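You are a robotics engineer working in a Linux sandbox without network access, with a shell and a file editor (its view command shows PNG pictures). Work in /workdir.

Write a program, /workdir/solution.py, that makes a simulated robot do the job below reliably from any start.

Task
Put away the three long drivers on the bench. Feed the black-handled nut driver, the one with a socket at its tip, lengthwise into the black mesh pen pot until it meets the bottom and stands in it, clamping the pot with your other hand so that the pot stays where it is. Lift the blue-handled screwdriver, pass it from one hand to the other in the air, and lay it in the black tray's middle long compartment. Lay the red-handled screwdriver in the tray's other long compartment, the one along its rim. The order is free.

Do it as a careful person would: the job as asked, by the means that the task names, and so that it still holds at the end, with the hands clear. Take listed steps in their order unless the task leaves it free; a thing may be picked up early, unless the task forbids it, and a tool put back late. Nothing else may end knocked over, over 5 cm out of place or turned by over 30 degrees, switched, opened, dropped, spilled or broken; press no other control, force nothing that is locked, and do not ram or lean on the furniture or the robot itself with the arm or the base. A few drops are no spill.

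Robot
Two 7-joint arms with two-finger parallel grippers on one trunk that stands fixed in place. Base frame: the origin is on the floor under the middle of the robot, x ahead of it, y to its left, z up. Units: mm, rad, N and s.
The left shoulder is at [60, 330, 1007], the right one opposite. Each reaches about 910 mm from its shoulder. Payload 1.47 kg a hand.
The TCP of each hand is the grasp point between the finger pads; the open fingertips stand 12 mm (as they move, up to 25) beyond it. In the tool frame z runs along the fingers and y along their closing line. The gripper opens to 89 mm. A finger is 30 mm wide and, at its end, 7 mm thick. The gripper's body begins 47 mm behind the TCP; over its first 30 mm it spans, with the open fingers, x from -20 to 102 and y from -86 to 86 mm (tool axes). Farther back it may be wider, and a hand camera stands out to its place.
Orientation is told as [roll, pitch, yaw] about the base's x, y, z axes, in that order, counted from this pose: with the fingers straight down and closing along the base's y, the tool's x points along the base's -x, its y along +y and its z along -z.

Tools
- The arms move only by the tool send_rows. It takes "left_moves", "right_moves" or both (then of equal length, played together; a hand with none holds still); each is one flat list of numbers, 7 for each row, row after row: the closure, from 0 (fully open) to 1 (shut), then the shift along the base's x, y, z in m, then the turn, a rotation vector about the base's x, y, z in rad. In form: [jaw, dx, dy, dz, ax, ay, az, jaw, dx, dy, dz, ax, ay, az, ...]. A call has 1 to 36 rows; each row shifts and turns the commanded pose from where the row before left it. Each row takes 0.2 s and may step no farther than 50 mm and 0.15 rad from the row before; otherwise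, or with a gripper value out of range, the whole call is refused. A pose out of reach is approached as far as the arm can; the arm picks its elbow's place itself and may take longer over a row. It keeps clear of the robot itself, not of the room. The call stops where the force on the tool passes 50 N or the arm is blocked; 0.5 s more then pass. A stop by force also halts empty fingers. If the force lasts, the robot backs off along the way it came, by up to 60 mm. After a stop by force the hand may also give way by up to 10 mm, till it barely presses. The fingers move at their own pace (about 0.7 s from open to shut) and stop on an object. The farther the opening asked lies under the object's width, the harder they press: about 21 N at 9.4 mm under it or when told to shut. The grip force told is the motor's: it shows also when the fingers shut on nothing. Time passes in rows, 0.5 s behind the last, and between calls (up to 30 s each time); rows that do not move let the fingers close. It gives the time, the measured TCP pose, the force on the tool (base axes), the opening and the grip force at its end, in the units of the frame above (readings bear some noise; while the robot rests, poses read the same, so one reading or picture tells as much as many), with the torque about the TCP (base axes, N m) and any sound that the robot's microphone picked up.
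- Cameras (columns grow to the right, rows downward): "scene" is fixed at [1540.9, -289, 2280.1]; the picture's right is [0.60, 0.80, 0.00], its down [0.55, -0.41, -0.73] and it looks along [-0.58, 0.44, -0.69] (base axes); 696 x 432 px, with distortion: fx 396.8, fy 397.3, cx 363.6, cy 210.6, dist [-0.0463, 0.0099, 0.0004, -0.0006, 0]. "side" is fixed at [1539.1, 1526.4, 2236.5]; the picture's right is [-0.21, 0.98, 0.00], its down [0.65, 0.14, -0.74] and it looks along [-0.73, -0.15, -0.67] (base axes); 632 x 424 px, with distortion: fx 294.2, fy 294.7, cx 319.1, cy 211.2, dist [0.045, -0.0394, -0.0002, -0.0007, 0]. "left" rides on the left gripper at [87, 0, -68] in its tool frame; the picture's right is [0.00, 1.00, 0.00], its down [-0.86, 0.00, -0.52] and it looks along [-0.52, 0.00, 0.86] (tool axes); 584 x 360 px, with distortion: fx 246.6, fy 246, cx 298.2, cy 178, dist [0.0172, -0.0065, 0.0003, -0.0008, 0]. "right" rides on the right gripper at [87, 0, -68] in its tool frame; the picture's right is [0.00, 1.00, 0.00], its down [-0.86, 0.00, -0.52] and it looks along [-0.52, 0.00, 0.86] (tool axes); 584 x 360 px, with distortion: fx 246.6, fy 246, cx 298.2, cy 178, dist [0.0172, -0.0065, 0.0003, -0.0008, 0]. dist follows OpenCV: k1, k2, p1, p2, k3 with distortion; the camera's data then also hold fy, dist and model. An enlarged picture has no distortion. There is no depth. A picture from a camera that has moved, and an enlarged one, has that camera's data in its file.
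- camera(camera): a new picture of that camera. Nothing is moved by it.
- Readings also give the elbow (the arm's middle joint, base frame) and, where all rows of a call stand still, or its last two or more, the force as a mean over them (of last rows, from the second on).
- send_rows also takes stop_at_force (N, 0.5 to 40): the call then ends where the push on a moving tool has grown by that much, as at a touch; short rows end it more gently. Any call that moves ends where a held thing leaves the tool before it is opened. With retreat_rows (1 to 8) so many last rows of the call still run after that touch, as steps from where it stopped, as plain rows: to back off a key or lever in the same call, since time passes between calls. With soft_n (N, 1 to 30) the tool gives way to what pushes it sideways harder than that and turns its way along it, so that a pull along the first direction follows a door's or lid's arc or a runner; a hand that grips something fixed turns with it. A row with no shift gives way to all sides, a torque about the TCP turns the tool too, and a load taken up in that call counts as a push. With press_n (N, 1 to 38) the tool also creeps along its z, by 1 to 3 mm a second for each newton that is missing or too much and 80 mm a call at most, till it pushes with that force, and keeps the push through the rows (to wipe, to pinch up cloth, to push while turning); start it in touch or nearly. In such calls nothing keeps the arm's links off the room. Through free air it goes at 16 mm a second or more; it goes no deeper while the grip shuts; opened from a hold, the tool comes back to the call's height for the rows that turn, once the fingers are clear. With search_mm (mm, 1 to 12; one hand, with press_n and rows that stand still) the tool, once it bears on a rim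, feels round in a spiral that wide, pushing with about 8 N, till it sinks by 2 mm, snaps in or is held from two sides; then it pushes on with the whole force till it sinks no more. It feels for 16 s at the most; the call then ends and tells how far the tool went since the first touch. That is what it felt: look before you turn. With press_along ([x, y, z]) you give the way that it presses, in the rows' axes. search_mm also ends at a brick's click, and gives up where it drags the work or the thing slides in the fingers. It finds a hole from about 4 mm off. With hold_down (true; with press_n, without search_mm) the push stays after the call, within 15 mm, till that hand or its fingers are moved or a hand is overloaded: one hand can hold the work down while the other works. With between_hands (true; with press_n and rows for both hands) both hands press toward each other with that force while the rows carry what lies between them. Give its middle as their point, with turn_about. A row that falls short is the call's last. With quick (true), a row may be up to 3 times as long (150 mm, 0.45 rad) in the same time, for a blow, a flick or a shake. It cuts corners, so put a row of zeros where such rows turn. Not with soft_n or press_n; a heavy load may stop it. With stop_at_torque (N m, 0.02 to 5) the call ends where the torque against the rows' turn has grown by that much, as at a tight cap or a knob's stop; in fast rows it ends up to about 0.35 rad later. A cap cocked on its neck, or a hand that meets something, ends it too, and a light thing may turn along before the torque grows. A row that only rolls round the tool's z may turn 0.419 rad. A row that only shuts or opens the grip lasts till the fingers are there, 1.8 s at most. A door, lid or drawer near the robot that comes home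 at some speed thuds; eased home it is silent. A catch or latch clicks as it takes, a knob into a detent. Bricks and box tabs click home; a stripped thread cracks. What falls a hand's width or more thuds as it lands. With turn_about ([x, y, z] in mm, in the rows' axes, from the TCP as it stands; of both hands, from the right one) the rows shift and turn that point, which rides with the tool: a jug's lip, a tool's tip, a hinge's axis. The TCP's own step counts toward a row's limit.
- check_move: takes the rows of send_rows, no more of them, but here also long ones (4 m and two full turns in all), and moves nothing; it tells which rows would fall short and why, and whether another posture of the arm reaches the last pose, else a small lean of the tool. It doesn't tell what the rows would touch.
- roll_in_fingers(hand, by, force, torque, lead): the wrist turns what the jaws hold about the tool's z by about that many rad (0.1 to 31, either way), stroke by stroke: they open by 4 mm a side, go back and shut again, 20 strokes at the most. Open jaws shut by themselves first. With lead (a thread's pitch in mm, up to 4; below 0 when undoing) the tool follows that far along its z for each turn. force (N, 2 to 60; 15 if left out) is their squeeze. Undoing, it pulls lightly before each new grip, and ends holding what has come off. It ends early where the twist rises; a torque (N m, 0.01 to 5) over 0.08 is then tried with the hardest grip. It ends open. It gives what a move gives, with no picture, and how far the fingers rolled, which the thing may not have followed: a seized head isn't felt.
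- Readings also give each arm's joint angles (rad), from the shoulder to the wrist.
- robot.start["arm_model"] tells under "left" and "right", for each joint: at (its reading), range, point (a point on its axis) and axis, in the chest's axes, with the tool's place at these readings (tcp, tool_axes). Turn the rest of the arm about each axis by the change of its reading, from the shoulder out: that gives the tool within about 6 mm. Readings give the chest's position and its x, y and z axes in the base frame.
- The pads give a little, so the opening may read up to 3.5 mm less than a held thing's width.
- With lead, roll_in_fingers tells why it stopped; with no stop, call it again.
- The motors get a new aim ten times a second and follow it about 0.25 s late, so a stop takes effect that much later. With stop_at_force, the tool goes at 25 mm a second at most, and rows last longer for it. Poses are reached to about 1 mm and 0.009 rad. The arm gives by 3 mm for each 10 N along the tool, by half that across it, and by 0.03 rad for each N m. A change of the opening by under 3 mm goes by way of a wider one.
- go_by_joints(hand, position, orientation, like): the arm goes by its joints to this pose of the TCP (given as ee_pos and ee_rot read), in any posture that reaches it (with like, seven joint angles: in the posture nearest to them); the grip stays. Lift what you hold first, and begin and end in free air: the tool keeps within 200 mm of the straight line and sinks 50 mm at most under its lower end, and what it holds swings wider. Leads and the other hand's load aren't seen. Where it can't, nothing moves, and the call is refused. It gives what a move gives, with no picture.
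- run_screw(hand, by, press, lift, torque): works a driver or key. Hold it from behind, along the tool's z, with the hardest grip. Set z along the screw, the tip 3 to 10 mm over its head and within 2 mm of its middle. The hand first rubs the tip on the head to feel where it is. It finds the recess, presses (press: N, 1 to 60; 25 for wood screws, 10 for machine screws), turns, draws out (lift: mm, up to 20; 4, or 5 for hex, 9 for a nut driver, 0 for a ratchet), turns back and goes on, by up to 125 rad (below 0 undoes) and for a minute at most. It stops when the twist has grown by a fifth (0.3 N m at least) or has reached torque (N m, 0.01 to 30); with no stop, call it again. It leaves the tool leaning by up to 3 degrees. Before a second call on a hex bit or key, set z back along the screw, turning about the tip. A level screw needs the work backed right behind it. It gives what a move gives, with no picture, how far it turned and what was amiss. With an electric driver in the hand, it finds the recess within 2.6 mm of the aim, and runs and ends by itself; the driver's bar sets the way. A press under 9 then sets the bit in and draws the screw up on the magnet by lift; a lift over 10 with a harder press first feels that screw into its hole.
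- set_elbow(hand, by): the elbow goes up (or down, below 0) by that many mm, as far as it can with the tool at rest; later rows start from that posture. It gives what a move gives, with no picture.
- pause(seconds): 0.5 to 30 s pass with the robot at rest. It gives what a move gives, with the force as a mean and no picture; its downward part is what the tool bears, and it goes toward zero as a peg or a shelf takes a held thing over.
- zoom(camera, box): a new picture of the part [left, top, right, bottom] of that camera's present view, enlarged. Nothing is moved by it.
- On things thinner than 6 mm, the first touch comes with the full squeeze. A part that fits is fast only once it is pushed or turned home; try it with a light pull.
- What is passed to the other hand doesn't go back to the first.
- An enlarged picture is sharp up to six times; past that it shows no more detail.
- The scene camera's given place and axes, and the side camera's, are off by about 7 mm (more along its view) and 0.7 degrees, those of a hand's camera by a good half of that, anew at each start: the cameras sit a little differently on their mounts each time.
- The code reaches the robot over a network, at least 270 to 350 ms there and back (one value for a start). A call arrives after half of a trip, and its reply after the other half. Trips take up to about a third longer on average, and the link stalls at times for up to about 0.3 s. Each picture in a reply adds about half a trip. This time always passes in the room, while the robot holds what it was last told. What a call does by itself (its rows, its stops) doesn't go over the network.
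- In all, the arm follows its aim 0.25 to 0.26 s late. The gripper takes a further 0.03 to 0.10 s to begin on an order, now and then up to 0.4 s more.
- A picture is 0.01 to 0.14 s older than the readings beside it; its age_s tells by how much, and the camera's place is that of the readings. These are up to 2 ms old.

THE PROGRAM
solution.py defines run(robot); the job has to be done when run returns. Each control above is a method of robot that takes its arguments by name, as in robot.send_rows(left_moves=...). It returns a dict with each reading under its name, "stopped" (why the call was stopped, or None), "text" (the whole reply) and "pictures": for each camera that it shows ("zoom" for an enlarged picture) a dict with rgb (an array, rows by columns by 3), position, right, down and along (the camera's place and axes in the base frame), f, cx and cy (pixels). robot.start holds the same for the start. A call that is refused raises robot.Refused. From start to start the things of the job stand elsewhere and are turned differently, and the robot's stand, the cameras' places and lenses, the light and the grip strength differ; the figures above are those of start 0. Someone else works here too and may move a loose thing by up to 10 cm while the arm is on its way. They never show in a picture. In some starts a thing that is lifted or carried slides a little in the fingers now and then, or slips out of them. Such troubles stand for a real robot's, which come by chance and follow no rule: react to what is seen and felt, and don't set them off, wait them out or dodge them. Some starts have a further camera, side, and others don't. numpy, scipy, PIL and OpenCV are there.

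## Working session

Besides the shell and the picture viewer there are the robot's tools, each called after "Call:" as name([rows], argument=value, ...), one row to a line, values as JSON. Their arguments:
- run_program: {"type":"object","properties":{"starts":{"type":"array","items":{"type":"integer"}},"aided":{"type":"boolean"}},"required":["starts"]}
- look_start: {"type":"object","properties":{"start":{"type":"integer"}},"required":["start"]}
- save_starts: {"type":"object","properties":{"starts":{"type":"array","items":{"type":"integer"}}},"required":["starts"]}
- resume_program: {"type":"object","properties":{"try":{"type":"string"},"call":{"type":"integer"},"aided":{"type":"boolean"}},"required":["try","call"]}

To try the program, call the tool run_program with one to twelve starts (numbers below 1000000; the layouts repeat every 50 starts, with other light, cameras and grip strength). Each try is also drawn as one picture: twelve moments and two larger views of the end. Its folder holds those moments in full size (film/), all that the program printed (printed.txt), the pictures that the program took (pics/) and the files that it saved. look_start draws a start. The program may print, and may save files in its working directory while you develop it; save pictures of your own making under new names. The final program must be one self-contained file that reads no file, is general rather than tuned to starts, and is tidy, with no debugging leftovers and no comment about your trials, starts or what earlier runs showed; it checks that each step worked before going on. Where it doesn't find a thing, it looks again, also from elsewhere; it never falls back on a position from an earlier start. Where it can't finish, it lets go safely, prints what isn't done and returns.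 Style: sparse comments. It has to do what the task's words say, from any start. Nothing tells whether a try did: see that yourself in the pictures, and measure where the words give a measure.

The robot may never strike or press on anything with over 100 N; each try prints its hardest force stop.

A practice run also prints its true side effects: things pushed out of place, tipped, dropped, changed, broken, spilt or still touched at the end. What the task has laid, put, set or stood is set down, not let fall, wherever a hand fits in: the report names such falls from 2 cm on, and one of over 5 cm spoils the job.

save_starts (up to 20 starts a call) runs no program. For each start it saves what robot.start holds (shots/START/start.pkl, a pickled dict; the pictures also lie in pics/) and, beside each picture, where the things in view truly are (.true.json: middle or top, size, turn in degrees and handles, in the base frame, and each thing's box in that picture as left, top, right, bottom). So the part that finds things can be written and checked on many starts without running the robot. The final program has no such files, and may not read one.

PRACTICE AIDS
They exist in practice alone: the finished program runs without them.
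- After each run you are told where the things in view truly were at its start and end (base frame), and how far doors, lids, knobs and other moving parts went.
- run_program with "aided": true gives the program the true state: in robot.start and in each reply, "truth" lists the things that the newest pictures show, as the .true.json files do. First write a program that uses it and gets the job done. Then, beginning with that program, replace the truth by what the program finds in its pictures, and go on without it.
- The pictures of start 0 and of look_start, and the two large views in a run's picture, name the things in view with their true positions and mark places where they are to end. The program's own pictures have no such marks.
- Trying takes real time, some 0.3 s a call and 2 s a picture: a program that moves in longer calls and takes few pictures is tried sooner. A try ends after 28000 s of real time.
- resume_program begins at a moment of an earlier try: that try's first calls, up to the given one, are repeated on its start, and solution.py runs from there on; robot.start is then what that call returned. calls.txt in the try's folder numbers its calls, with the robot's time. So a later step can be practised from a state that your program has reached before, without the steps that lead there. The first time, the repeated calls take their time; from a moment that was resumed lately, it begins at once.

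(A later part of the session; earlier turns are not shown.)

```bash
cd /workdir; cat src/e_job.py
```

```text
# ---------------------------------------------------------------- the job

def seen_from(pose, state):
    return np.r_[pose.local(state[:3]), state[3:] @ pose.R]


def carried(pose, state):
    return np.r_[pose.apply(state[:3]), pose.R @ state[3:]]


def in_fingers(station, depth, flip, lean=0.0):
    """A driver's state in the tool frame when it is gripped at this station."""
    axis = turn(Y, lean) @ X * flip
    return np.r_[depth * Z + (Driver.MIDDLE - station) * axis, axis]


def bringing(held, state, fingers):
    """The tool pose at which a held driver has this state, with the fingers pointing roughly that way."""
    R = pointing(state[3:], fingers) @ pointing(held[3:], Z).T
    return Pose(state[:3] - R @ held[:3], R)


class Job(Workplace):
    BARREL, MIDWAY, NECK, SHAFT = 33.0, 55.0, 89.0, 124.0
    TIPS, TIP_GAP, DEPTH, SPARE = fingertip(30.0), 2.5, 13.5, 5.0
    LANES = {CROSS: Tray.RIM_LANE, FLAT: Tray.MIDDLE_LANE}

    def __init__(self, robot):
        super().__init__(robot)
        self.passed, self.set_down, self.origins, self.clamper = set(), set(), {}, None

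    def choose(self, hand, works, standoffs, costs, tries=40):
        """The cheapest work pose within reach, as its index, the posture at its standoff and its cost."""
        order = np.argsort(costs)
        order = order[np.isfinite(costs[order])]
        for first in range(0, min(len(order), 4 * tries), tries):
            some = order[first:first + tries]
            q, cost = self.postures(hand, [standoffs[i] for i in some], [works[i] for i in some])
            best = (cost + costs[some]).argmin()
            if np.isfinite(cost[best]):
                return some[best], q[best], cost[best] + costs[some[best]]
        return None, None, np.inf

    def tightness(self, poses, spheres, without=(), hand=None, room=8.0, least=0.5):
        """A cost for coming close to things at these poses or just short of them."""
        p, R = stacked(poses)
        gap = np.min([self.gaps(placed(spheres, p - back * R[:, :, 2], R), hand, without) for back in (0, 15, 45)], 0)
        return np.where(gap > least, 6 * (np.maximum(room - gap, 0) / room) ** 2, np.inf)

    # ---- holding a driver

    def check_load(self, hand, views):
        """Measures how the driver sits in the fingers; tells by how much its tip or handle has shifted."""
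        (driver, held), tool = self.loads[hand], self.rig.tool(hand)
        pivot = 10 * Z
        guesses = np.array([carried(tool, np.r_[pivot + R @ (held[:3] - pivot) + [x, 0, z], R @ held[3:]])
                            for R in (turn(Y, lean) for lean in range(-40, 41, 5))
                            for x in range(-32, 33, 4) for z in range(-8, 13, 4)])
        prior = np.diag([0.02, 8, 0.2, 1, 400, 15]) @ np.kron(np.eye(2), tool.R.T)
        around = carried(tool, held * [1, 0, 1, 1, 0, 1])
        state, belief = max((driver.best_fit(guesses, view, prior, 2.5, keep=3, around=around) for view in views),
                            key=lambda fit: fit[1])
        if belief < 0.25:
            return 0.0
        if len(views) > 1:
            state = driver.refine(state, views, prior, around)
        self.loads[hand] = driver, driver.tidy(seen_from(tool, state) * [1, 0, 1, 1, 0, 1])
        ends = [0, driver.length]
        return np.linalg.norm(driver.point(self.loads[hand][1], ends) - driver.point(held, ends), axis=1).max()

    def let_go(self, hand, spare, away):
        driver, held = self.loads[hand]
        self.rig.grip(hand, self.rig.width(hand) + spare)
        self.places[driver] = carried(self.rig.tool(hand), held)
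        del self.loads[hand]
        self.rig.line(hand, self.rig.tool(hand).shifted(away))

    # ---- picking

    def grasp(self, driver, way):
        """The tool pose for a way of gripping, and by how much the surface below keeps it from the full depth."""
        (station, flip, lean, roll, opening), state = way, self.places[driver]
        pose = bringing(in_fingers(station, self.DEPTH, flip, lean), state, turn(state[3:], roll) @ -Z)
        lowest = pose.p[2] + self.TIPS * pose.R[2, 2] - np.abs(pose.R[2, :2]) @ [15, opening / 2 + 6.5]
        short = max(0.0, self.floor_at(pose.p) + self.TIP_GAP - lowest) / -pose.R[2, 2]
        return pose.back(short), short

    def plan_pick(self, driver, hands, stations):
        upright = abs(self.places[driver][5]) > 0.7
        angles = (list(product((0,), range(0, 360, 30))) if upright else
                  list(product((0, 12, -12, 24, -24), range(-21, 22, 7))))
        ways, poses, costs = [], [], []
        spares = {30: 0} if upright else {15: 0, 7: 0.7, 4: 3.5}
        for station, spare in product(stations, spares):
            opening = driver.girth(station) + spare
            group = [(station, flip, lean, roll, opening) for flip in (1, -1) for lean, roll in angles]
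            grasps, short = zip(*(self.grasp(driver, way) for way in group))
            _, flip, lean, roll, _ = np.transpose(group)
            blind = (flip > 0) == (station > driver.MIDDLE)
            askew = 3 * stacked(grasps)[1][:, 2, 2] if upright else np.abs(lean) / 20 + np.abs(roll) / 12
            closing = np.concatenate([hand_spheres(opening - less) for less in np.linspace(0, spare, 3)])
            ways += group
            poses += grasps
            costs += list(np.where(np.less(short, 6.5), stations[station] + spares[spare], np.inf) + askew + 1.4 * blind
                          + self.tightness(grasps, closing, [driver], least=-1.5))
        if not upright and np.isinf(costs).all():
            self.roll_free(driver)
            raise Lost(driver)
        plans = [(hand, *self.choose(hand, poses, [pose.back(130) for pose in poses], np.array(costs) + extra))
                 for hand, extra in hands.items()]
        hand, index, q, _ = min(plans, key=lambda plan: plan[3])
        if index is None:
            raise NoWay(f"the {driver.name} can't be gripped where it lies")
        return hand, ways[index], q

    def pick(self, driver, hands, stations):
        """Lifts a driver with one of the hands at one of the stations, each given with a cost."""
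        for _ in range(4):
            hand, way, q = self.plan_pick(driver, hands, stations)
            self.park(OTHER[hand])
            self.travel(hand, q)
            self.rig.grip(hand, way[-1])
            views = [self.rig.view(hand)]
            if max(self.follow(driver, views), 99 * self.refresh(views[-1], [driver])) > 10:
                continue
            self.rig.line(hand, self.grasp(driver, way)[0].back(50))
            views.append(self.rig.view(hand))
            if self.follow(driver, views) < 8 and not self.refresh(views[-1], [driver]):
                break
            self.rig.line(hand, self.rig.tool(hand).back(80))
        else:
            raise Failed(f"the {driver.name} does not lie still")
        pose = self.grasp(driver, way)[0]
        if self.rig.feel(hand, pose, 4, slow=6):
            if np.linalg.norm(self.rig.tool(hand).p - pose.p) > 6:
                raise Failed(f"the fingers met something over the {driver.name}")
            self.rig.line(hand, self.rig.tool(hand).back(self.TIP_GAP))
        if abs(self.rig.grip(hand, 0) - driver.girth(way[0])) > 6.5 or self.caught_tray(hand):
            self.rig.grip(hand, way[-1])
            raise Lost(driver)
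        self.set_down.discard(driver)
        self.origins.setdefault(driver, self.places[driver])
        self.loads[hand] = driver, seen_from(self.rig.tool(hand), self.places.pop(driver))
        self.lift(hand)
        self.check_load(hand, [self.rig.view(hand)])

    def caught_tray(self, hand):
        """Tells from the weight whether the fingers hold a wall of the tray too."""
        tool = self.rig.tool(hand)
        if TRAY not in self.places or TRAY.distance(self.places[TRAY], tool.p[None])[0] > 40:
            return False
        self.rig.line(hand, tool.shifted(9 * Z))
        heavy = self.rig.weight(hand) > 2.2
        if heavy:
            self.rig.line(hand, tool)
        return heavy

    def lift(self, hand):
        """Raises a load and, where the way is clear, brings it in from the bench's front edge."""
        tool = self.rig.tool(hand)
        inward = np.clip(self.places.get(TRAY, tool.p)[0] - tool.p[0], 0, 130)
        for share in (1, 0.5, 0):
            way = 130 * Z + share * inward * X
            gaps = self.gaps(placed(self.outfit(hand), tool.p + np.linspace(0, 1, 20)[:, None] * way, tool.R))
            if gaps.min() > np.clip(gaps[0] - 1, 0, 25):
                break
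        self.rig.line(hand, tool.shifted(way))

    def roll_free(self, driver):
        """Rolls a driver away from what it lies against, under the shut fingertips."""
        state = self.places[driver]
        hand, side = "left" if state[1] > 0 else "right", unit(np.cross(Z, state[3:]))
        body = driver.spheres(state)[:8]
        side = max((side, -side), key=lambda way: self.gaps(body + np.r_[6 * way, 0], without=[driver]))
        poses = [Pose(driver.point(state, s) + (driver.radius(s) + fingertip(0)) * Z + 2 * side, pointing(-Z, way))
                 for s in (20, 40, 60) for way in (side, -side)]
        costs = self.tightness(poses, hand_spheres(0), [driver], least=-1.5)
        index, q, _ = self.choose(hand, poses, [pose.back(130) for pose in poses], costs)
        if index is None:
            raise NoWay(f"the {driver.name} is hemmed in")
        self.park(OTHER[hand])
        self.travel(hand, q)
        self.rig.grip(hand, 0)
        self.rig.line(hand, poses[index].back(25))
        if self.rig.feel(hand, poses[index].back(-6), 2, slow=14):
            self.rig.rows(hand, np.tile(np.r_[1.5 * side, 0, 0, 0], (15, 1)), press_n=3)
        self.rig.line(hand, self.rig.tool(hand).back(130))

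    # ---- passing

    def taking(self, giver, flip=None):
        """How the other hand can grip the free part of the handle: its pose in the giver's tool frame."""
        driver, held = self.loads[giver]
        mine, options = self.outfit(giver)[:-len(driver.spheres(held))], []
        for station in np.arange(19.0, 96.0, 2.0):
            way = flip or (1 if station < driver.MIDDLE else -1)
            pose = bringing(in_fingers(station, self.DEPTH + 1, way), held, -Z)
            theirs = placed(hand_spheres(34), pose.p, pose.R)
            gap = (cdist(mine[:, :3], theirs[:, :3]) - mine[:, 3:] - theirs[:, 3]).min()
            off = min(abs(station - self.BARREL), abs(station - self.NECK))
            options.append((off + 4 * max(0, 12 - gap), pose))
        return min(options, key=lambda option: option[0])[1]

    def plan_pass(self, giver):
        taker, held, take = OTHER[giver], self.loads[giver][1], self.taking(giver)
        gives, costs = [], []
        for x, y, z, swing, roll in product((-50, 10, 70), range(-100, 251, 70), (170, 220), (-25, 0, 25),
                                            range(0, 360, 90)):
            middle, fingers = np.array([self.places[TRAY][0] + x, y, self.bench + z]), turn(Z, swing) @ Y * -SIDE[giver]
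            over_pot = ramp(np.linalg.norm((middle - self.places[POT])[:2]), 220, 100) if POT in self.places else 0
            gives.append(bringing(held, np.r_[middle, turn(fingers, roll) @ Z], fingers))
            costs.append(z / 100 + abs(swing) / 80 + abs(x) / 150 + abs(y) / 400 + (roll % 180 == 0) + over_pot)
        takes = [Pose(give.apply(take.p), give.R @ take.R) for give in gives]
        for hand, poses in ((giver, gives), (taker, takes)):
            costs = costs + self.tightness(poses, self.outfit(hand, 60), room=50)
        some = np.argsort(costs)[:120]
        gives, takes = ([poses[i] for i in some] for poses in (gives, takes))
        q_give, cost_give = self.postures(giver, gives, [pose.back(110) for pose in gives])
        q_take, cost_take = self.postures(taker, [pose.back(120) for pose in takes], takes)
        total = costs[some] + cost_give + cost_take
        if not np.isfinite(total.min()):
            raise Failed("the hands can't meet")
        return q_give[total.argmin()], q_take[total.argmin()]

    def hand_over(self, giver):
        taker, driver = OTHER[giver], self.loads[giver][0]
        self.rig.grip(taker, 60)
        for hand, q in zip((giver, taker), self.plan_pass(giver)):
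            self.travel(hand, q)
        for _ in range(3):
            self.check_load(giver, [self.rig.view(giver), self.rig.view(taker)])
            tool = self.rig.tool(giver)
            flip = np.sign(self.rig.tool(taker).R[:, 0] @ tool.R @ self.loads[giver][1][3:])
            take = self.taking(giver, flip)
            pose = Pose(tool.apply(take.p), tool.R @ take.R)
            if np.linalg.norm(self.rig.tool(taker).p - pose.back(50).p) < 6:
                break
            self.rig.line(taker, pose.back(50))
        touched = self.rig.feel(taker, pose, 4)
        if touched or not 18 < self.rig.grip(taker, 0) < 37:
            self.rig.grip(taker, 60)
            self.rig.line(taker, pose.back(120))
            raise Failed(f"the {taker} hand did not get hold of the {driver.name}")
        state = carried(self.rig.tool(giver), self.loads.pop(giver)[1])
        self.loads[taker] = driver, seen_from(self.rig.tool(taker), state)
        self.rig.grip(giver, 60)
        self.passed.add(driver)
        self.rig.line(giver, self.rig.tool(giver).back(110))
        self.park(giver)
        self.check_load(taker, [self.rig.view(taker)])

    # ---- laying in the tray

    def laying(self, hand, way):
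        (driver, held), (flip, along, aside, roll) = self.loads[hand], way
        foot = np.array([along + flip * (driver.MIDDLE - driver.length / 2), self.LANES[driver] + aside, TRAY.FLOOR])
        state = carried(TRAY.pose(self.places[TRAY]), driver.lying(foot, flip * X))
        return bringing(held, state, turn(state[3:], roll) @ -Z)

    def plan_lay(self, hand, flips=(1, -1)):
        ways = list(product(flips, (0, 9, -9, 18, -18), (0, 2, -2), (0, 4, -4, 8, -8)))
        poses = [self.laying(hand, way) for way in ways]
        opened = self.outfit(hand, self.rig.width(hand) + self.SPARE)
        costs = np.abs(ways) @ [0, 0.07, 0.1, 0.1] + self.tightness(poses, opened, least=-2.5)
        index, q, _ = self.choose(hand, poses, [pose.shifted(130 * Z) for pose in poses], costs)
        if index is None:
            raise Failed("there is no room for the hand in the tray")
        return ways[index], q

    def check_over_tray(self, hand):
        view = self.rig.view(hand)
        self.places[TRAY] = TRAY.align(self.places[TRAY], view)
        return self.check_load(hand, [view])

    def lay(self, hand):
        driver = self.loads[hand][0]
        self.park(OTHER[hand])
        for _ in range(4):
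            way, q = self.plan_lay(hand)
            self.travel(hand, q)
            if self.check_over_tray(hand) > 25:
                continue
            way = self.plan_lay(hand, way[:1])[0]
            self.rig.line(hand, self.laying(hand, way).shifted(50 * Z))
            if self.check_over_tray(hand) < 12:
                break
            self.rig.line(hand, self.rig.tool(hand).shifted(80 * Z))
        else:
            raise Failed(f"the {driver.name} does not sit still in the fingers")
        pose = self.laying(hand, way)
        self.rig.line(hand, pose.shifted(45 * Z))
        if not self.rig.feel(hand, pose.shifted(-14 * Z), 3, slow=22) or self.rig.tool(hand).p[2] - pose.p[2] > 11:
            raise Failed(f"the {driver.name} did not come to rest on the tray's floor")
        self.set_down.add(driver)
        self.let_go(hand, self.SPARE, -130 * self.rig.tool(hand).R[:, 2])
        self.rig.grip(hand, FULL_OPEN)

    def in_lane(self, driver):
        if driver not in self.places or TRAY not in self.places:
            return False
        ends = TRAY.pose(self.places[TRAY]).local(driver.point(self.places[driver], [0, driver.MIDDLE, driver.length]))
        return bool((np.abs(ends - [0, self.LANES[driver], 16]) < [[146, 30, 17], [146, 30, 12], [146, 44, 17]]).all())

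    def tray_hand(self):
        return "left" if self.places.get(TRAY, -Y)[1] > 0 else "right"

    def stow(self, driver):
        near = self.tray_hand()
        far, to_pass = OTHER[near], {self.NECK: 0, self.BARREL: 1, self.SHAFT: 7}
        if driver is FLAT and driver not in self.passed and not self.holder(driver):
            self.pick(driver, {far: 0}, to_pass)
        elif not self.holder(driver):
            try:
                self.pick(driver, {near: 0}, {self.NECK: 0, self.BARREL: 1, self.MIDWAY: 2, self.SHAFT: 5})
            except NoWay:
                self.pick(driver, {far: 0}, {**to_pass, self.NECK: 2})
        if self.holder(driver) == far:
            self.hand_over(far)
        self.lay(near)

    # ---- the pen pot

    def clamping(self, way):
        swing, pitch = way
        fingers = heading(np.radians(swing)) * np.cos(np.radians(pitch)) - Z * np.sin(np.radians(pitch))
        return Pose(self.places[POT] + 82 * Z - 5 * fingers, pointing(fingers, Z))

    def clamp(self, hand):
        self.rig.grip(hand, FULL_OPEN)
        for _ in range(4):
            ways = [(-SIDE[hand] * swing, pitch) for swing in range(15, 136, 15) for pitch in (15, 20, 25)]
            poses = [self.clamping(way) for way in ways]
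            costs = (np.abs(np.abs(ways) - [75, 15]) @ [0.015, 0.06]
                     + self.tightness(poses, self.outfit(hand), [POT], hand, room=20))
            index, q, _ = self.choose(hand, poses, [pose.back(120).shifted(50 * Z) for pose in poses], costs)
            if index is None:
                raise Failed("the pen pot can't be clamped where it stands")
            self.travel(hand, q)
            views = [self.rig.view(hand)]
            if self.follow(POT, views) > 12:
                continue
            self.rig.line(hand, self.clamping(ways[index]).back(65))
            views.append(self.rig.view(hand))
            if self.follow(POT, views) < 8:
                break
            self.rig.line(hand, self.rig.tool(hand).back(55).shifted(50 * Z))
        else:
            raise Failed("the pen pot does not stand still")
        self.clamper = hand
        touched = self.rig.feel(hand, self.clamping(ways[index]), 4)
        if touched or abs(self.rig.grip(hand, 60) - 2 * POT.RADIUS) > 6:
            raise Failed("the fingers did not close on the pen pot")

    def feeding(self, hand, swing, lean=0.0):
        """The tool pose at which the nut driver stands in the pot: upright, or leaning on the rim by the hand."""
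        fingers = heading(np.radians(swing))
        up = turn(np.cross(fingers, Z), lean) @ Z
        offset = POT.INNER - 1.5 - POT.HEIGHT * np.tan(np.radians(lean)) if lean else 10.0
        middle = self.places[POT] - offset * fingers + POT.FLOOR * Z + (NUT.length - NUT.MIDDLE) * up
        return bringing(self.loads[hand][1], np.r_[middle, -up], fingers)

    def feed(self, hand):
        swings = np.arange(0, 181, 10) * -SIDE[hand]
        poses = [self.feeding(hand, swing) for swing in swings]
        costs = (np.abs(np.abs(swings) - 80) / 60 + self.tightness(poses, self.outfit(hand), [POT], hand, room=25)
                 + self.tightness(poses, hand_spheres(self.rig.width(hand))))
        index, q, _ = self.choose(hand, poses, [pose.shifted((POT.HEIGHT + 30) * Z).back(140) for pose in poses], costs)
        if index is None:
            raise Failed("the nut driver can't be brought over the pen pot")
        swing = swings[index]
        self.travel(hand, q)
        for height in (30, 15):
            self.check_load(hand, [self.rig.view(hand)])
            self.rig.line(hand, self.feeding(hand, swing).shifted((POT.HEIGHT + height) * Z))
        pose = self.feeding(hand, swing)
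        touched = self.rig.feel(hand, pose.shifted(-10 * Z), 3, slow=17)
        high = self.rig.tool(hand).p[2] - pose.p[2]
        if not touched or high > 30:
            raise Failed("the nut driver did not meet the bottom of the pen pot")
        self.rig.feel(hand, self.feeding(hand, swing, 6.0).shifted((high + 0.7) * Z), 4, slow=15)
        self.set_down.add(NUT)
        self.let_go(hand, 36, 30 * Z - 140 * heading(np.radians(swing)))

    def unclamp(self):
        hand, self.clamper = self.clamper, None
        self.rig.grip(hand, FULL_OPEN)
        self.rig.line(hand, self.rig.tool(hand).back(100))

    def in_pot(self):
        if NUT not in self.places or POT not in self.places:
            return False
        tip = NUT.point(self.places[NUT], NUT.length) - self.places[POT]
        return bool(np.hypot(*tip[:2]) < POT.INNER + 15 and tip[2] < 22 and self.places[NUT][5] < -0.7)

    def stand(self):
        if not self.holder(NUT):
            near = self.tray_hand()
            self.pick(NUT, {OTHER[near]: 0, near: 3}, {self.BARREL: 0, self.MIDWAY: 1, self.NECK: 3, self.SHAFT: 8})
        hand = self.holder(NUT)
        if SIDE[hand] * (self.rig.tool(hand).p[1] - self.places[POT][1]) < 140:
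            self.park(hand)
        self.clamp(OTHER[hand])
        self.feed(hand)
        self.unclamp()
        self.park(hand)

    # ---- checking

    def inspect(self, home, driver):
        """Looks at the tray or the pot and at the driver that should be in it."""
        hand = "left" if self.places[home][1] > 150 else "right"
        self.park(OTHER[hand])
        self.rig.grip(hand, FULL_OPEN)
        if home is POT:
            sights = [turn(Z, swing) @ [0, -0.7 * SIDE[hand], -1] for swing in (-40, 40, 0)]
            view = self.look_at(hand, self.places[POT] + 130 * Z, 280, sights)
        else:
            view = self.look_at(hand, self.places[TRAY][:3], 380)
        self.follow(home, [view])
        self.follow(driver, [view], 0.3)

    def in_place(self, driver):
        return driver in self.set_down and (self.in_pot() if driver is NUT else self.in_lane(driver))

    # ---- when something goes wrong

    def withdraw(self):
        """Brings both hands out from between the things."""
        for hand in sorted(HANDS, key=lambda h: (h in self.loads) + 2 * (h == self.clamper)):
            short = -self.headroom(hand, self.rig.joints(hand)[None])[0]
            with suppress(Failed):
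                if hand == self.clamper:
                    self.unclamp()
                elif hand in self.loads and short > 5:
                    self.rig.line(hand, self.rig.tool(hand).shifted(140 * Z))
                elif short > 5:
                    self.rig.line(hand, self.rig.tool(hand).back(90).shifted(20 * Z))

    def put_back(self, hand):
        """Lays a held driver where it was first picked up."""
        driver, held = self.loads[hand]
        origin = self.origins[driver]
        pose = bringing(held, origin, -Z)
        if pose.R[2, 2] > -0.8:
            pose = Pose(origin[:3], pointing(-Z, origin[3:]))
        spheres = placed(self.outfit(hand), pose.p, pose.R)
        pose = pose.shifted((self.bench - (spheres[:, 2] - spheres[:, 3]).min()) * Z)
        self.park(OTHER[hand])
        self.go_to_one(hand, [pose.shifted(110 * Z)])
        self.rig.feel(hand, pose.shifted(-15 * Z), 3, slow=24)
        self.let_go(hand, 14, 130 * Z)

    def put_away(self, driver):
        """Brings a driver to its place and looks that it is there; tells whether it is."""
        home, patience, stuck = POT if driver is NUT else TRAY, 12, 0
        while patience > 0:
            try:
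                self.locate(home, driver)
                if stuck >= 2 and self.holder(driver):
                    self.put_back(self.holder(driver))
                    stuck = 0
                if not self.in_place(driver):
                    self.stand() if driver is NUT else self.stow(driver)
                self.inspect(home, driver)
                if not self.in_place(driver):
                    raise Failed(f"the {driver.name} is not in its place")
                return True
            except Failed as failure:
                print(f"Setback: {failure}.")
                self.withdraw()
                patience -= failure.cost
                stuck = (stuck + 1) * bool(self.holder(driver))
                if isinstance(failure, Lost):
                    self.forget(failure.thing)
        if self.holder(driver):
            with suppress(Failed):
                self.put_back(self.holder(driver))
        return False

    def run(self):
        self.survey()
        # The second round takes up what is left and checks that nothing was disturbed later.
        for _ in range(2):
            left_out = [driver for driver in (CROSS, FLAT, NUT) if not self.put_away(driver)]
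        for hand in HANDS:
            with suppress(Failed):
                self.park(hand)
        for driver in left_out:
            print(f"Not done: the {driver.name} has not been set down in its place.")


def run(robot):
    Job(robot).run()
```

```bash
cd /workdir; cat src/z_dev.py; cat sub.py; cat dev.py; cat t_hold2.py; cat tr.sh; cat resume.py; cat t_plan.py; ls runs | tail -40
```

```text
# ---- DEV ONLY
import pickle as _pk, time as _t, traceback as _tb, functools as _ft
_LOG, _TXT = [], []
def _say(*a):
    _TXT.append(' '.join(str(x) for x in a))
np.set_printoptions(precision=2, suppress=True, linewidth=200)
class _Spy:
    def __init__(s, robot):
        s.robot, s.start, s.Refused, s.n = robot, robot.start, robot.Refused, 0
        _LOG.append(('start', {}, robot.start, None))
    def __getattr__(s, name):
        def call(**k):
            try: r = getattr(s.robot, name)(**k)
            except s.robot.Refused as e:
                s.n += 1; _LOG.append(('pad', {}, _JOB[0].rig.now, _LOG[-1][3])); _say(f'  {s.n} REFUSED', name, e); raise
            s.n += 1
            j = _JOB[0]
            _LOG.append((name, k, r, dict(loads={h: (d.name, x.copy()) for h, (d, x) in j.loads.items()}, places={t.name: x.copy() for t, x in j.places.items()}, where=list(_STACK), jaw=dict(j.rig.jaw), bench=j.bench, offs={h: c.offset.copy() for h, c in j.rig.cameras.items()})))
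            if name in ('camera', 'zoom'): _say(f'  {s.n} camera', k['camera'])
            elif name == 'check_move': _say(f'  {s.n} check', r['text'][:300])
            else:
                h = k.get('hand') or ('left' if 'left_moves' in k else 'right')
                _say(f"  {s.n} {name[:4]} {h} t{r['time']:.0f}", np.round(r[h + '_ee_pos'], 1), 'w', r['left_width'], r['right_width'], 'F', r[h + '_contact_force'], 'g', r[h + '_grip_force'], 'q', np.round(r[h + '_joint angles'], 1), (r['stopped'] or '')[:90])
            return r
        return call
_JOB, _STACK = [None], []
def _short(x):
    if isinstance(x, Thing): return x.name
    if isinstance(x, (list, tuple)): return '[' + ','.join(_short(y) for y in x[:6]) + ']'
    if isinstance(x, (View, Pose)): return type(x).__name__
    if isinstance(x, float): return f'{x:.2f}'
    return str(x)
def _trace(cls, name, enter=False):
    f = getattr(cls, name, None)
    if f is None: return
    @_ft.wraps(f)
    def g(self, *a, **k):
        tag = name + '(' + ','.join(_short(x) for x in a) + ')'
        if enter: _say('>', tag)
        _STACK.append(name); t0 = _t.process_time()
        try: r = f(self, *a, **k)
        except Failed as e:
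            _say('!', tag, repr(e)); raise
        finally: _STACK.pop()
        extra = ''
        if name == 'check_load' and a[0] in self.loads: extra = self.loads[a[0]][1]
        if name in ('follow', 'identify'): extra = self.places.get(a[0])
        if not enter: _say('=', tag, '->', _short(r), extra, f'cpu{_t.process_time() - t0:.1f}')
        return r
    setattr(cls, name, g)
for _n in 'survey search stow pick hand_over lay stand clamp feed withdraw put_back inspect'.split(): _trace(Job, _n, True)
for _n in 'identify refresh follow check_load plan_pick plan_lay in_place'.split(): _trace(Job, _n)
def run(robot):
    spy = _Spy(robot)
    job = _JOB[0] = Job(spy)
    try: job.run()
    except Exception as e:
        _say(_tb.format_exc()); print('EXC', repr(e)[:200])
    finally:
        open('trace.txt', 'w').write('\n'.join(_TXT) + '\n')
        _pk.dump(_LOG, open('log.pkl', 'wb'))
def sub(f,a,b,n=1):
    s=open(f).read(); assert s.count(a)>=1,(f,a); open(f,'w').write(s.replace(a,b) if n==0 else s.replace(a,b,n))
def between(f,a,b,new):
    s=open(f).read(); i=s.index(a); j=s.index(b,i+1); open(f,'w').write(s[:i]+new+s[j:])
H,V,A,S,J,D=['/workdir/src/'+x for x in('a_head.py','b_vision.py','c_arms.py','d_space.py','e_job.py','z_dev.py')]
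import glob,json,pickle,time,sys
src=''.join(open(f).read() for f in sorted(glob.glob('/workdir/src/[a-y]_*.py')))
exec(compile(src,'sol','exec'),globals())
np.set_printoptions(precision=2,suppress=True,linewidth=170)
from mont import mont
def tool(st,h): return Pose(st[h+'_ee_pos'],Rotation.from_euler('xyz',st[h+'_ee_rot']).as_matrix()@FINGERS_DOWN)
def grippers(st): return [(tool(st,h),st[h+'_width']) for h in HANDS]
NAMES={'nut driver':NUT,'flat screwdriver':FLAT,'cross screwdriver':CROSS,'pen pot':POT,'tool tray':TRAY}
def truth_of(lst):
    T={}
    for t in lst:
        th=NAMES.get(t['name'])
        if th is None: continue
        if 'top' in t:
            if t['size'][1]>60 and TRAY not in T: T[TRAY]=np.array([t['top'][0],t['top'][1]-4,750,np.radians(t['yaw'])])
            continue
        c=np.array(t['centre'],float); a=heading(np.radians(float(t['yaw'])))
        if th is POT: T[th]=c-49*Z
        elif th is TRAY: T[th]=np.r_[c[:2],750,np.radians(t['yaw'])]
        else: T[th]=np.r_[c+a*(52-t['size'][0]/2),a]
    return T
def truth(s):
    return truth_of([t for f in glob.glob(f'/workdir/shots/{s}/pics/*.true.json') for t in json.load(open(f))['things']])
def draw(view,fits,k=1):
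    im=cv2.resize(np.clip(view.rgb,0,255).astype(np.uint8)[...,::-1],None,fx=k,fy=k,interpolation=cv2.INTER_CUBIC)
    cs,_=cv2.findContours((view.clear<.5).astype(np.uint8),cv2.RETR_LIST,cv2.CHAIN_APPROX_SIMPLE)
    cv2.drawContours(im,[(c*k).astype(np.int32) for c in cs],-1,(255,0,255),1)
    for th,st in fits:
        if st is None: continue
        uv,n,f,w,seen=th.measure(st,view,3)
        for p,ff,ww,s in zip(uv,f,w,seen):
            if s: cv2.circle(im,tuple(((p+.5)*k).astype(int)),1,(0,255,0) if ww>.3 and abs(ff)<1.5 else (0,0,255),-1)
        if isinstance(th,Driver):
            p=view.project(th.point(st,np.linspace(104,th.length,12)))
            for q in p: cv2.circle(im,tuple(((np.clip(q,-99,2000)+.5)*k).astype(int)),1,(0,200,255),-1)
    return im
def load(run):
    """list of dict(n,hand,view,truth,info,st) for each picture"""
    L=pickle.load(open(glob.glob(f'/workdir/runs/{run}*/log.pkl')[0],'rb')); st=L[0][2]; out=[]
    cams={h:HandCamera(st['pictures'][h]) for h in HANDS}
    offs=[e[3]['offs'] for e in L if e[3]][-1]
    for h in HANDS: cams[h].offset=offs[h]
    for n,(name,k,r,info) in enumerate(L):
        if name in('camera','start'):
            for h in HANDS:
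                if h in r['pictures']:
                    out.append(dict(n=n,hand=h,view=View(r['pictures'][h],cams[h],grippers(st)),raw=r.get('truth',[]),truth=truth_of(r.get('truth',[])),info=info or {},st=st,next=L[n+1][3] if n+1<len(L) else info))
        else: st=r
    return out
def rectify(view,state,span=(-15,240),half=30,k=4):
    """picture resampled on the plane through the axis facing the camera"""
    s=np.arange(span[0],span[1],1/k); t=np.arange(-half,half,1/k)
    a=state[3:]; side=np.cross(a,across(view.eye-state[:3],a))
    P=state[:3]+(s[None,:,None]-52)*a+t[:,None,None]*side
    return np.clip(sample(view.rgb,view.project(P)),0,255).astype(np.uint8)[...,::-1].copy()
TH={t.name:t for t in (*DRIVERS,POT,TRAY)}
def job_at(run,n):
    L=pickle.load(open(glob.glob(f'/workdir/runs/{run}*/log.pkl')[0],'rb'))
    class R: start=L[0][2]; Refused=KeyError
    j=Job(R); j.rig.now=[e[2] for e in L[:n+1] if e[0]!='camera'][-1]; info=L[min(n+1,len(L)-1)][3]
    j.places={TH[k]:x for k,x in info['places'].items()}; j.loads={h:(TH[d],x) for h,(d,x) in info['loads'].items()}
    return j
exec(open('t_hold.py').read().split('S0=')[0])
S0=Driver.STATIONS
for name,st,pr,stay in eval(sys.argv[1]):
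    Driver.STATIONS=np.r_[S0,st]; E={}; rng=np.random.default_rng(0)
    for h in Hs[::2]:
        d=TH[h['d']]; g=dict(h); R=turn(Y,rng.uniform(-15,15)); f=h['first']
        g['first']=np.r_[10*Z+R@(f[:3]-10*Z)+[rng.uniform(-12,12),0,rng.uniform(-4,4)],R@f[3:]]
        for k in (1,2):
            x,b=fit(g,pr,stay); g['first']=x
            e=(d.point(x,d.length/2)-d.point(h['first'],d.length/2)-h['true'])[[0,2]]
            E.setdefault((h['d'][:4],k),[]).append(np.r_[e,b])
    print(name,{k:(np.mean(e,0)[:2].round(1).tolist(),np.std(e,0)[:2].round(1).tolist(),np.abs(e).max(0)[:2].round().tolist()) for k,e in E.items() if k[0]!='red '})
#!/bin/bash
# tr.sh RUN from to : condensed trace between line numbers
f=$(ls -d runs/$1*|head -1)/trace.txt
sed -n "${2:-1},${3:-9999}p" $f | grep -v '^= refresh.*False' | sed -E 's/ q \[[^]]*\]//; s/ cpu0\.[0-4]//; s/ +/ /g; s/screwdriver/sd/g; s/the commanded pose.*//; s/the force on the tool changed.*/FORCE/; s/\[View(,View)*\]//' | cut -c1-${4:-150}
"""resume.py RUN N file_with_body : builds solution.py that resumes from call N of RUN and runs the body (job, robot)"""
import sys,glob,pickle,base64,subprocess
run,n=sys.argv[1],int(sys.argv[2]); body=open(sys.argv[3]).read()
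L=pickle.load(open(glob.glob(f'/workdir/runs/{run}*/log.pkl')[0],'rb'))
st=L[0][2]; info=L[min(n+1,len(L)-1)][3]
keep={k:v for k,v in st.items() if k not in('pictures','truth')}
import numpy as np
keep['pictures']={h:{k:(np.zeros((1,1,3),np.uint8) if k=='rgb' else v) for k,v in st['pictures'][h].items()} for h in('left','right')}
now={k:v for k,v in [e[2] for e in L[:n+1] if e[0]!='camera'][-1].items() if k not in('pictures','truth')}
blob=base64.b64encode(pickle.dumps((keep,now,info,st['pictures']['left']['rgb'].shape))).decode()
src=''.join(open(f).read() for f in sorted(glob.glob('/workdir/src/*.py')))
src+=f'''
import base64 as _b
def _body(job, robot):
'''+''.join('    '+l+'\n' for l in body.splitlines())+f'''
def run(robot):
    st, now, info, shape = _pk.loads(_b.b64decode("{blob}"))
    for p in st['pictures'].values(): p['rgb'] = np.zeros(shape, np.uint8)
    class R:
        start, Refused = st, robot.Refused
        def __getattr__(s, name): return getattr(robot, name)
    spy = _Spy(R()); spy.n = {n}
    job = _JOB[0] = Job(spy)
    TH = {{t.name: t for t in (*DRIVERS, POT, TRAY)}}
    job.rig.now = now
    _LOG.extend([('pad', {{}}, now, info)] * {n})
    job.places = {{TH[k]: x for k, x in info['places'].items()}}
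    job.loads = {{h: (TH[d], x) for h, (d, x) in info['loads'].items()}}
    job.rig.jaw = dict(info.get('jaw', {{h: 1.0 if now[h + '_grip_force'] > 5 else 1 - now[h + '_width'] / FULL_OPEN for h in HANDS}}))
    job.bench = info.get('bench', job.bench)
    for h in HANDS:
        job.rig.cameras[h] = HandCamera(st['pictures'][h]); job.rig.cameras[h].offset = info['offs'][h]
        job.rig.cameras[h].calibrate = lambda p: None
    try: _body(job, spy)
    except Exception as e:
        _say(_tb.format_exc()); print('EXC', repr(e)[:200])
    finally:
        open('trace.txt', 'w').write('\\n'.join(_TXT) + '\\n')
        _pk.dump(_LOG, open('log.pkl', 'wb'))
'''
open('/workdir/solution.py','w').write(src); compile(src,'s','exec'); print('ok')
from dev import *
# can a driver be gripped anywhere in the tray's lanes?
j=job_at('015_start11',33); T=j.places[TRAY]; j.places={TRAY:T}
rng=np.random.default_rng(1)
for d in (CROSS,):
  for lane,(lo,hi) in (('rim',(44.5,110)),('mid',(-33.5,42))):
    for hy in (lo+16.3,lo+20,lo+25,(lo+hi)/2,hi-20,hi-16.3):
        out=[]
        for ty in (lo+4,hy,hi-4):
            way=unit(np.array([-151,ty-hy,0.]))
            j.places[d]=carried(TRAY.pose(T),d.lying(np.array([45,hy,4.]),way))
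            t=time.time()
            try: h,w,q=j.plan_pick(d,{'right':0},{89.:0,33.:1,55.:2,124.:5}); out.append(str(np.round(w).astype(int).tolist()))
            except NoWay: out.append('NONE')
        print(lane,round(hy),out,round(time.time()-t,1))
006_start0
006_start1
006_start6
006_start9
007_start0
008_start3
008_start8
009_start0
010_start0
011_start0
012_start0
013_start0
014_start1
014_start2
014_start3
014_start4
014_start5
014_start6
015_start10
015_start11
015_start12
015_start2
015_start4
015_start5
015_start6
015_start7
016_start7
017_start7
018_start11
018_start13
018_start14
018_start15
018_start16
018_start17
018_start18
018_start19
018_start20
018_start21
018_start22
018_start23
```

```bash
cd /workdir; cat t_hold.py; cat t_land.py; python t_land.py 014 015 018 2>&1 | tail -40
```

```text
from dev import *
Hs=pickle.load(open('holds.pkl','rb'))
Hs=[h for h in Hs if abs(h['first'][0])<30 and (h['d']!='blue screwdriver' or h['n']%3==0)]
for h in Hs:
    cam=HandCamera(h['pic']); cam.offset=h['cam']; h['view']=View(h['pic'],cam,[(Pose(p,R),w) for p,R,w in h['gr']]); h['tool']=Pose(*h['tool'])
def fit(h,pr,stay):
    driver,held,tool,view=TH[h['d']],h['first'],h['tool'],h['view']
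    pivot = 10 * Z
    guesses = np.array([carried(tool, np.r_[pivot + R @ (held[:3] - pivot) + [x, 0, z], R @ held[3:]])
                        for R in (turn(Y, lean) for lean in range(-40, 41, 5)) for x in range(-32, 33, 4) for z in range(-8, 13, 4)])
    prior = np.diag(pr) @ np.kron(np.eye(2), tool.R.T)
    around = carried(tool, held * [1, 0, 1, 1, 0, 1])
    state,belief=driver.best_fit(guesses, view, prior, 2.5, keep=3, around=around)
    s2=driver.refine(around,[view],prior,around,4.0); b2=driver.belief(s2,view)
    if b2+stay>belief: state,belief=s2,b2
    return seen_from(tool,state),belief
S0=Driver.STATIONS
for name,st,pr,stay in eval(sys.argv[1]):
    Driver.STATIONS=np.r_[S0,st]; E={}
    for h in Hs:
        d=TH[h['d']]; x,b=fit(h,pr,stay)
        e=(d.point(x,d.length/2)-d.point(h['first'],d.length/2)-h['true'])[[0,2]]
        E.setdefault(h['d'][:4],[]).append(np.r_[e,b])
    print(name,{k:(np.mean(e,0).round(1).tolist(),np.std(e,0)[:2].round(1).tolist(),np.abs(e).max(0)[:2].round().tolist(),np.min(e,0)[2].round(2).item()) for k,e in E.items()})
from dev import *
import os
for f in sorted(sum([glob.glob(f'/workdir/runs/{r}*/log.pkl') for r in sys.argv[1:]],[])):
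    L=pickle.load(open(f,'rb')); st=L[0][2]; T0=truth_of(L[0][2].get('truth',[])+sum([e[2].get('truth',[]) for e in L[:6]],[])); tx=T0[TRAY][0] if TRAY in T0 else np.nan
    for n,(name,k,r,info) in enumerate(L):
        if name in('camera','start','pad'): continue
        for h,(d,x) in info['loads'].items():
            if r[h+'_width']<1.2 and st[h+'_width']>=1.2:
                a=carried(tool(st,h),x); b=carried(tool(r,h),x); land=None
                for e in L[n+1:n+40]:
                    if e[0]=='camera' and TH[d] in (T:=truth_of(e[2].get('truth',[]))): land=T[TH[d]]; break
                o=np.array([tx,0,750])
                print(os.path.basename(os.path.dirname(f)),n,d[:4],info['where'][-1][:6],name[:4],'from',(a[:3]-o).round().astype(int),'stop',(b[:3]-o).round().astype(int),b[3:].round(1),'land',None if land is None else ((land[:3]-o).round().astype(int),land[3:5].round(1)))
        st=r
014_start2 15 red  lay go_b from [-70  50 145] stop [  56 -243  147] [-1.  -0.  -0.1] land (array([  62, -248,   19]), array([-1. ,  0.1]))
014_start2 33 red  withdr send from [  50 -243   67] stop [  50 -245  181] [-1. -0. -0.] land (array([  53, -227,   19]), array([-1. ,  0.1]))
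014_start2 191 nut  pick send from [ 13 261  14] stop [ 13 261 135] [-0. -1. -0.] land (array([ 11, 265,  15]), array([ 0., -1.]))
014_start2 202 nut  pick send from [ 11 265  14] stop [  9 265 144] [ 0. -1. -0.] land (array([ 36, 267,  13]), array([-0., -1.]))
014_start4 13 red  pick send from [-110   50   14] stop [-110   48  140] [ 0.2  1.  -0.1] land (array([-29,  48,  13]), array([-0.2,  1. ]))
014_start4 32 red  withdr send from [  49 -243   69] stop [  50 -243  200] [-1.  -0.  -0.1] land (array([  53, -254,   14]), array([-1.,  0.]))
014_start5 80 red  withdr send from [  51 -244   68] stop [  51 -243  209] [-1.   0.  -0.1] land (array([  55, -243,   19]), array([-1. ,  0.1]))
014_start5 248 red  pick send from [-113   64   14] stop [-114   65  137] [ 0.3 -1.  -0.1] land (array([-183,  -59, -712]), array([-0.9,  0.4]))
014_start6 35 red  search go_b from [  45 -299  205] stop [  98 -401  155] [-1.  0. -0.] land (array([  64, -279,   12]), array([-1. ,  0.1]))
014_start6 77 blue pick send from [-46 358  14] stop [-47 358 137] [-0.2 -1.  -0. ] land (array([ 39, 317,  15]), array([-0.7, -0.7]))
015_start11 13 red  pick send from [-58 -51  15] stop [-57 -50 146] [-0.   1.  -0.1] land (array([ -4, -34,  13]), array([-0.4,  0.9]))
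015_start11 28 red  lay send from [  48 -244  146] stop [  50 -244   70] [-1.  -0.  -0.1] land (array([  44, -258,   15]), array([-1. , -0.1]))
015_start11 113 blue pick send from [-113  287   16] stop [-113  285  131] [-0.  1. -0.] land (array([-119,  277,   15]), array([-0.,  1.]))
015_start12 17 red  lay go_b from [ -3  64 145] stop [ 73 -96 155] [-0.6  0.8 -0. ] land (array([-102,   81,   15]), array([0.6, 0.8]))
015_start2 47 blue hand_o go_b from [ 11 447 144] stop [ -7 257 181] [-1.   0.1 -0. ] land (array([-16, 385,  15]), array([-0.6,  0.8]))
015_start5 35 blue pick send from [  0 166  14] stop [  1 166 145] [ 0.  1. -0.] land (array([ 46, 164,   7]), array([-0.1,  1. ]))
015_start5 50 blue hand_o go_b from [ 11 227 185] stop [-48 180 169] [ 1. -0.  0.] land (array([-145,  143,   12]), array([ 1. , -0.3]))
015_start5 99 nut  pick send from [ 81 159  14] stop [ 82 160 134] [-0.  1. -0.] land (array([ 84, 152,  15]), array([-0.,  1.]))
015_start5 120 nut  feed go_b from [ -6 128 241] stop [ -6 126 241] [-0.2  0.7 -0.7] land (array([-82,  78,  15]), array([0.3, 0.9]))
018_start13 13 red  pick send from [-112  -37   13] stop [-16 -36 124] [-0.  -1.  -0.1] land (array([ 37, -58,  15]), array([-0.5, -0.9]))
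018_start13 27 red  lay go_b from [  93 -160  208] stop [  51 -292  148] [-1.  -0.  -0.1] land (array([  51, -274,   16]), array([-1.,  0.]))
018_start16 13 red  pick send from [-102   12   14] stop [-57  12 138] [ 0.2  1.  -0.1] land (array([-190,   60, -713]), array([-0.9,  0.4]))
018_start16 147 nut  feed go_b from [-17 149 238] stop [ 17 125 308] [-0.  0. -1.] land (array([-56,  36,  15]), array([0., 1.]))
018_start20 35 blue pick send from [-48 373  15] stop [-33 372 145] [ 1.   0.1 -0. ] land (array([-31, 329,   7]), array([1. , 0.3]))
018_start20 96 nut  feed send from [ 27  34 307] stop [ 26 -97 310] [ 0.  0. -1.] land (array([ 10, -99, 115]), array([0.2, 1. ]))
018_start21 41 blue pick send from [-40 283  15] stop [ -1 280 130] [-0. -1. -0.] land (array([ 54, 273,  12]), array([-0.4, -0.9]))
```

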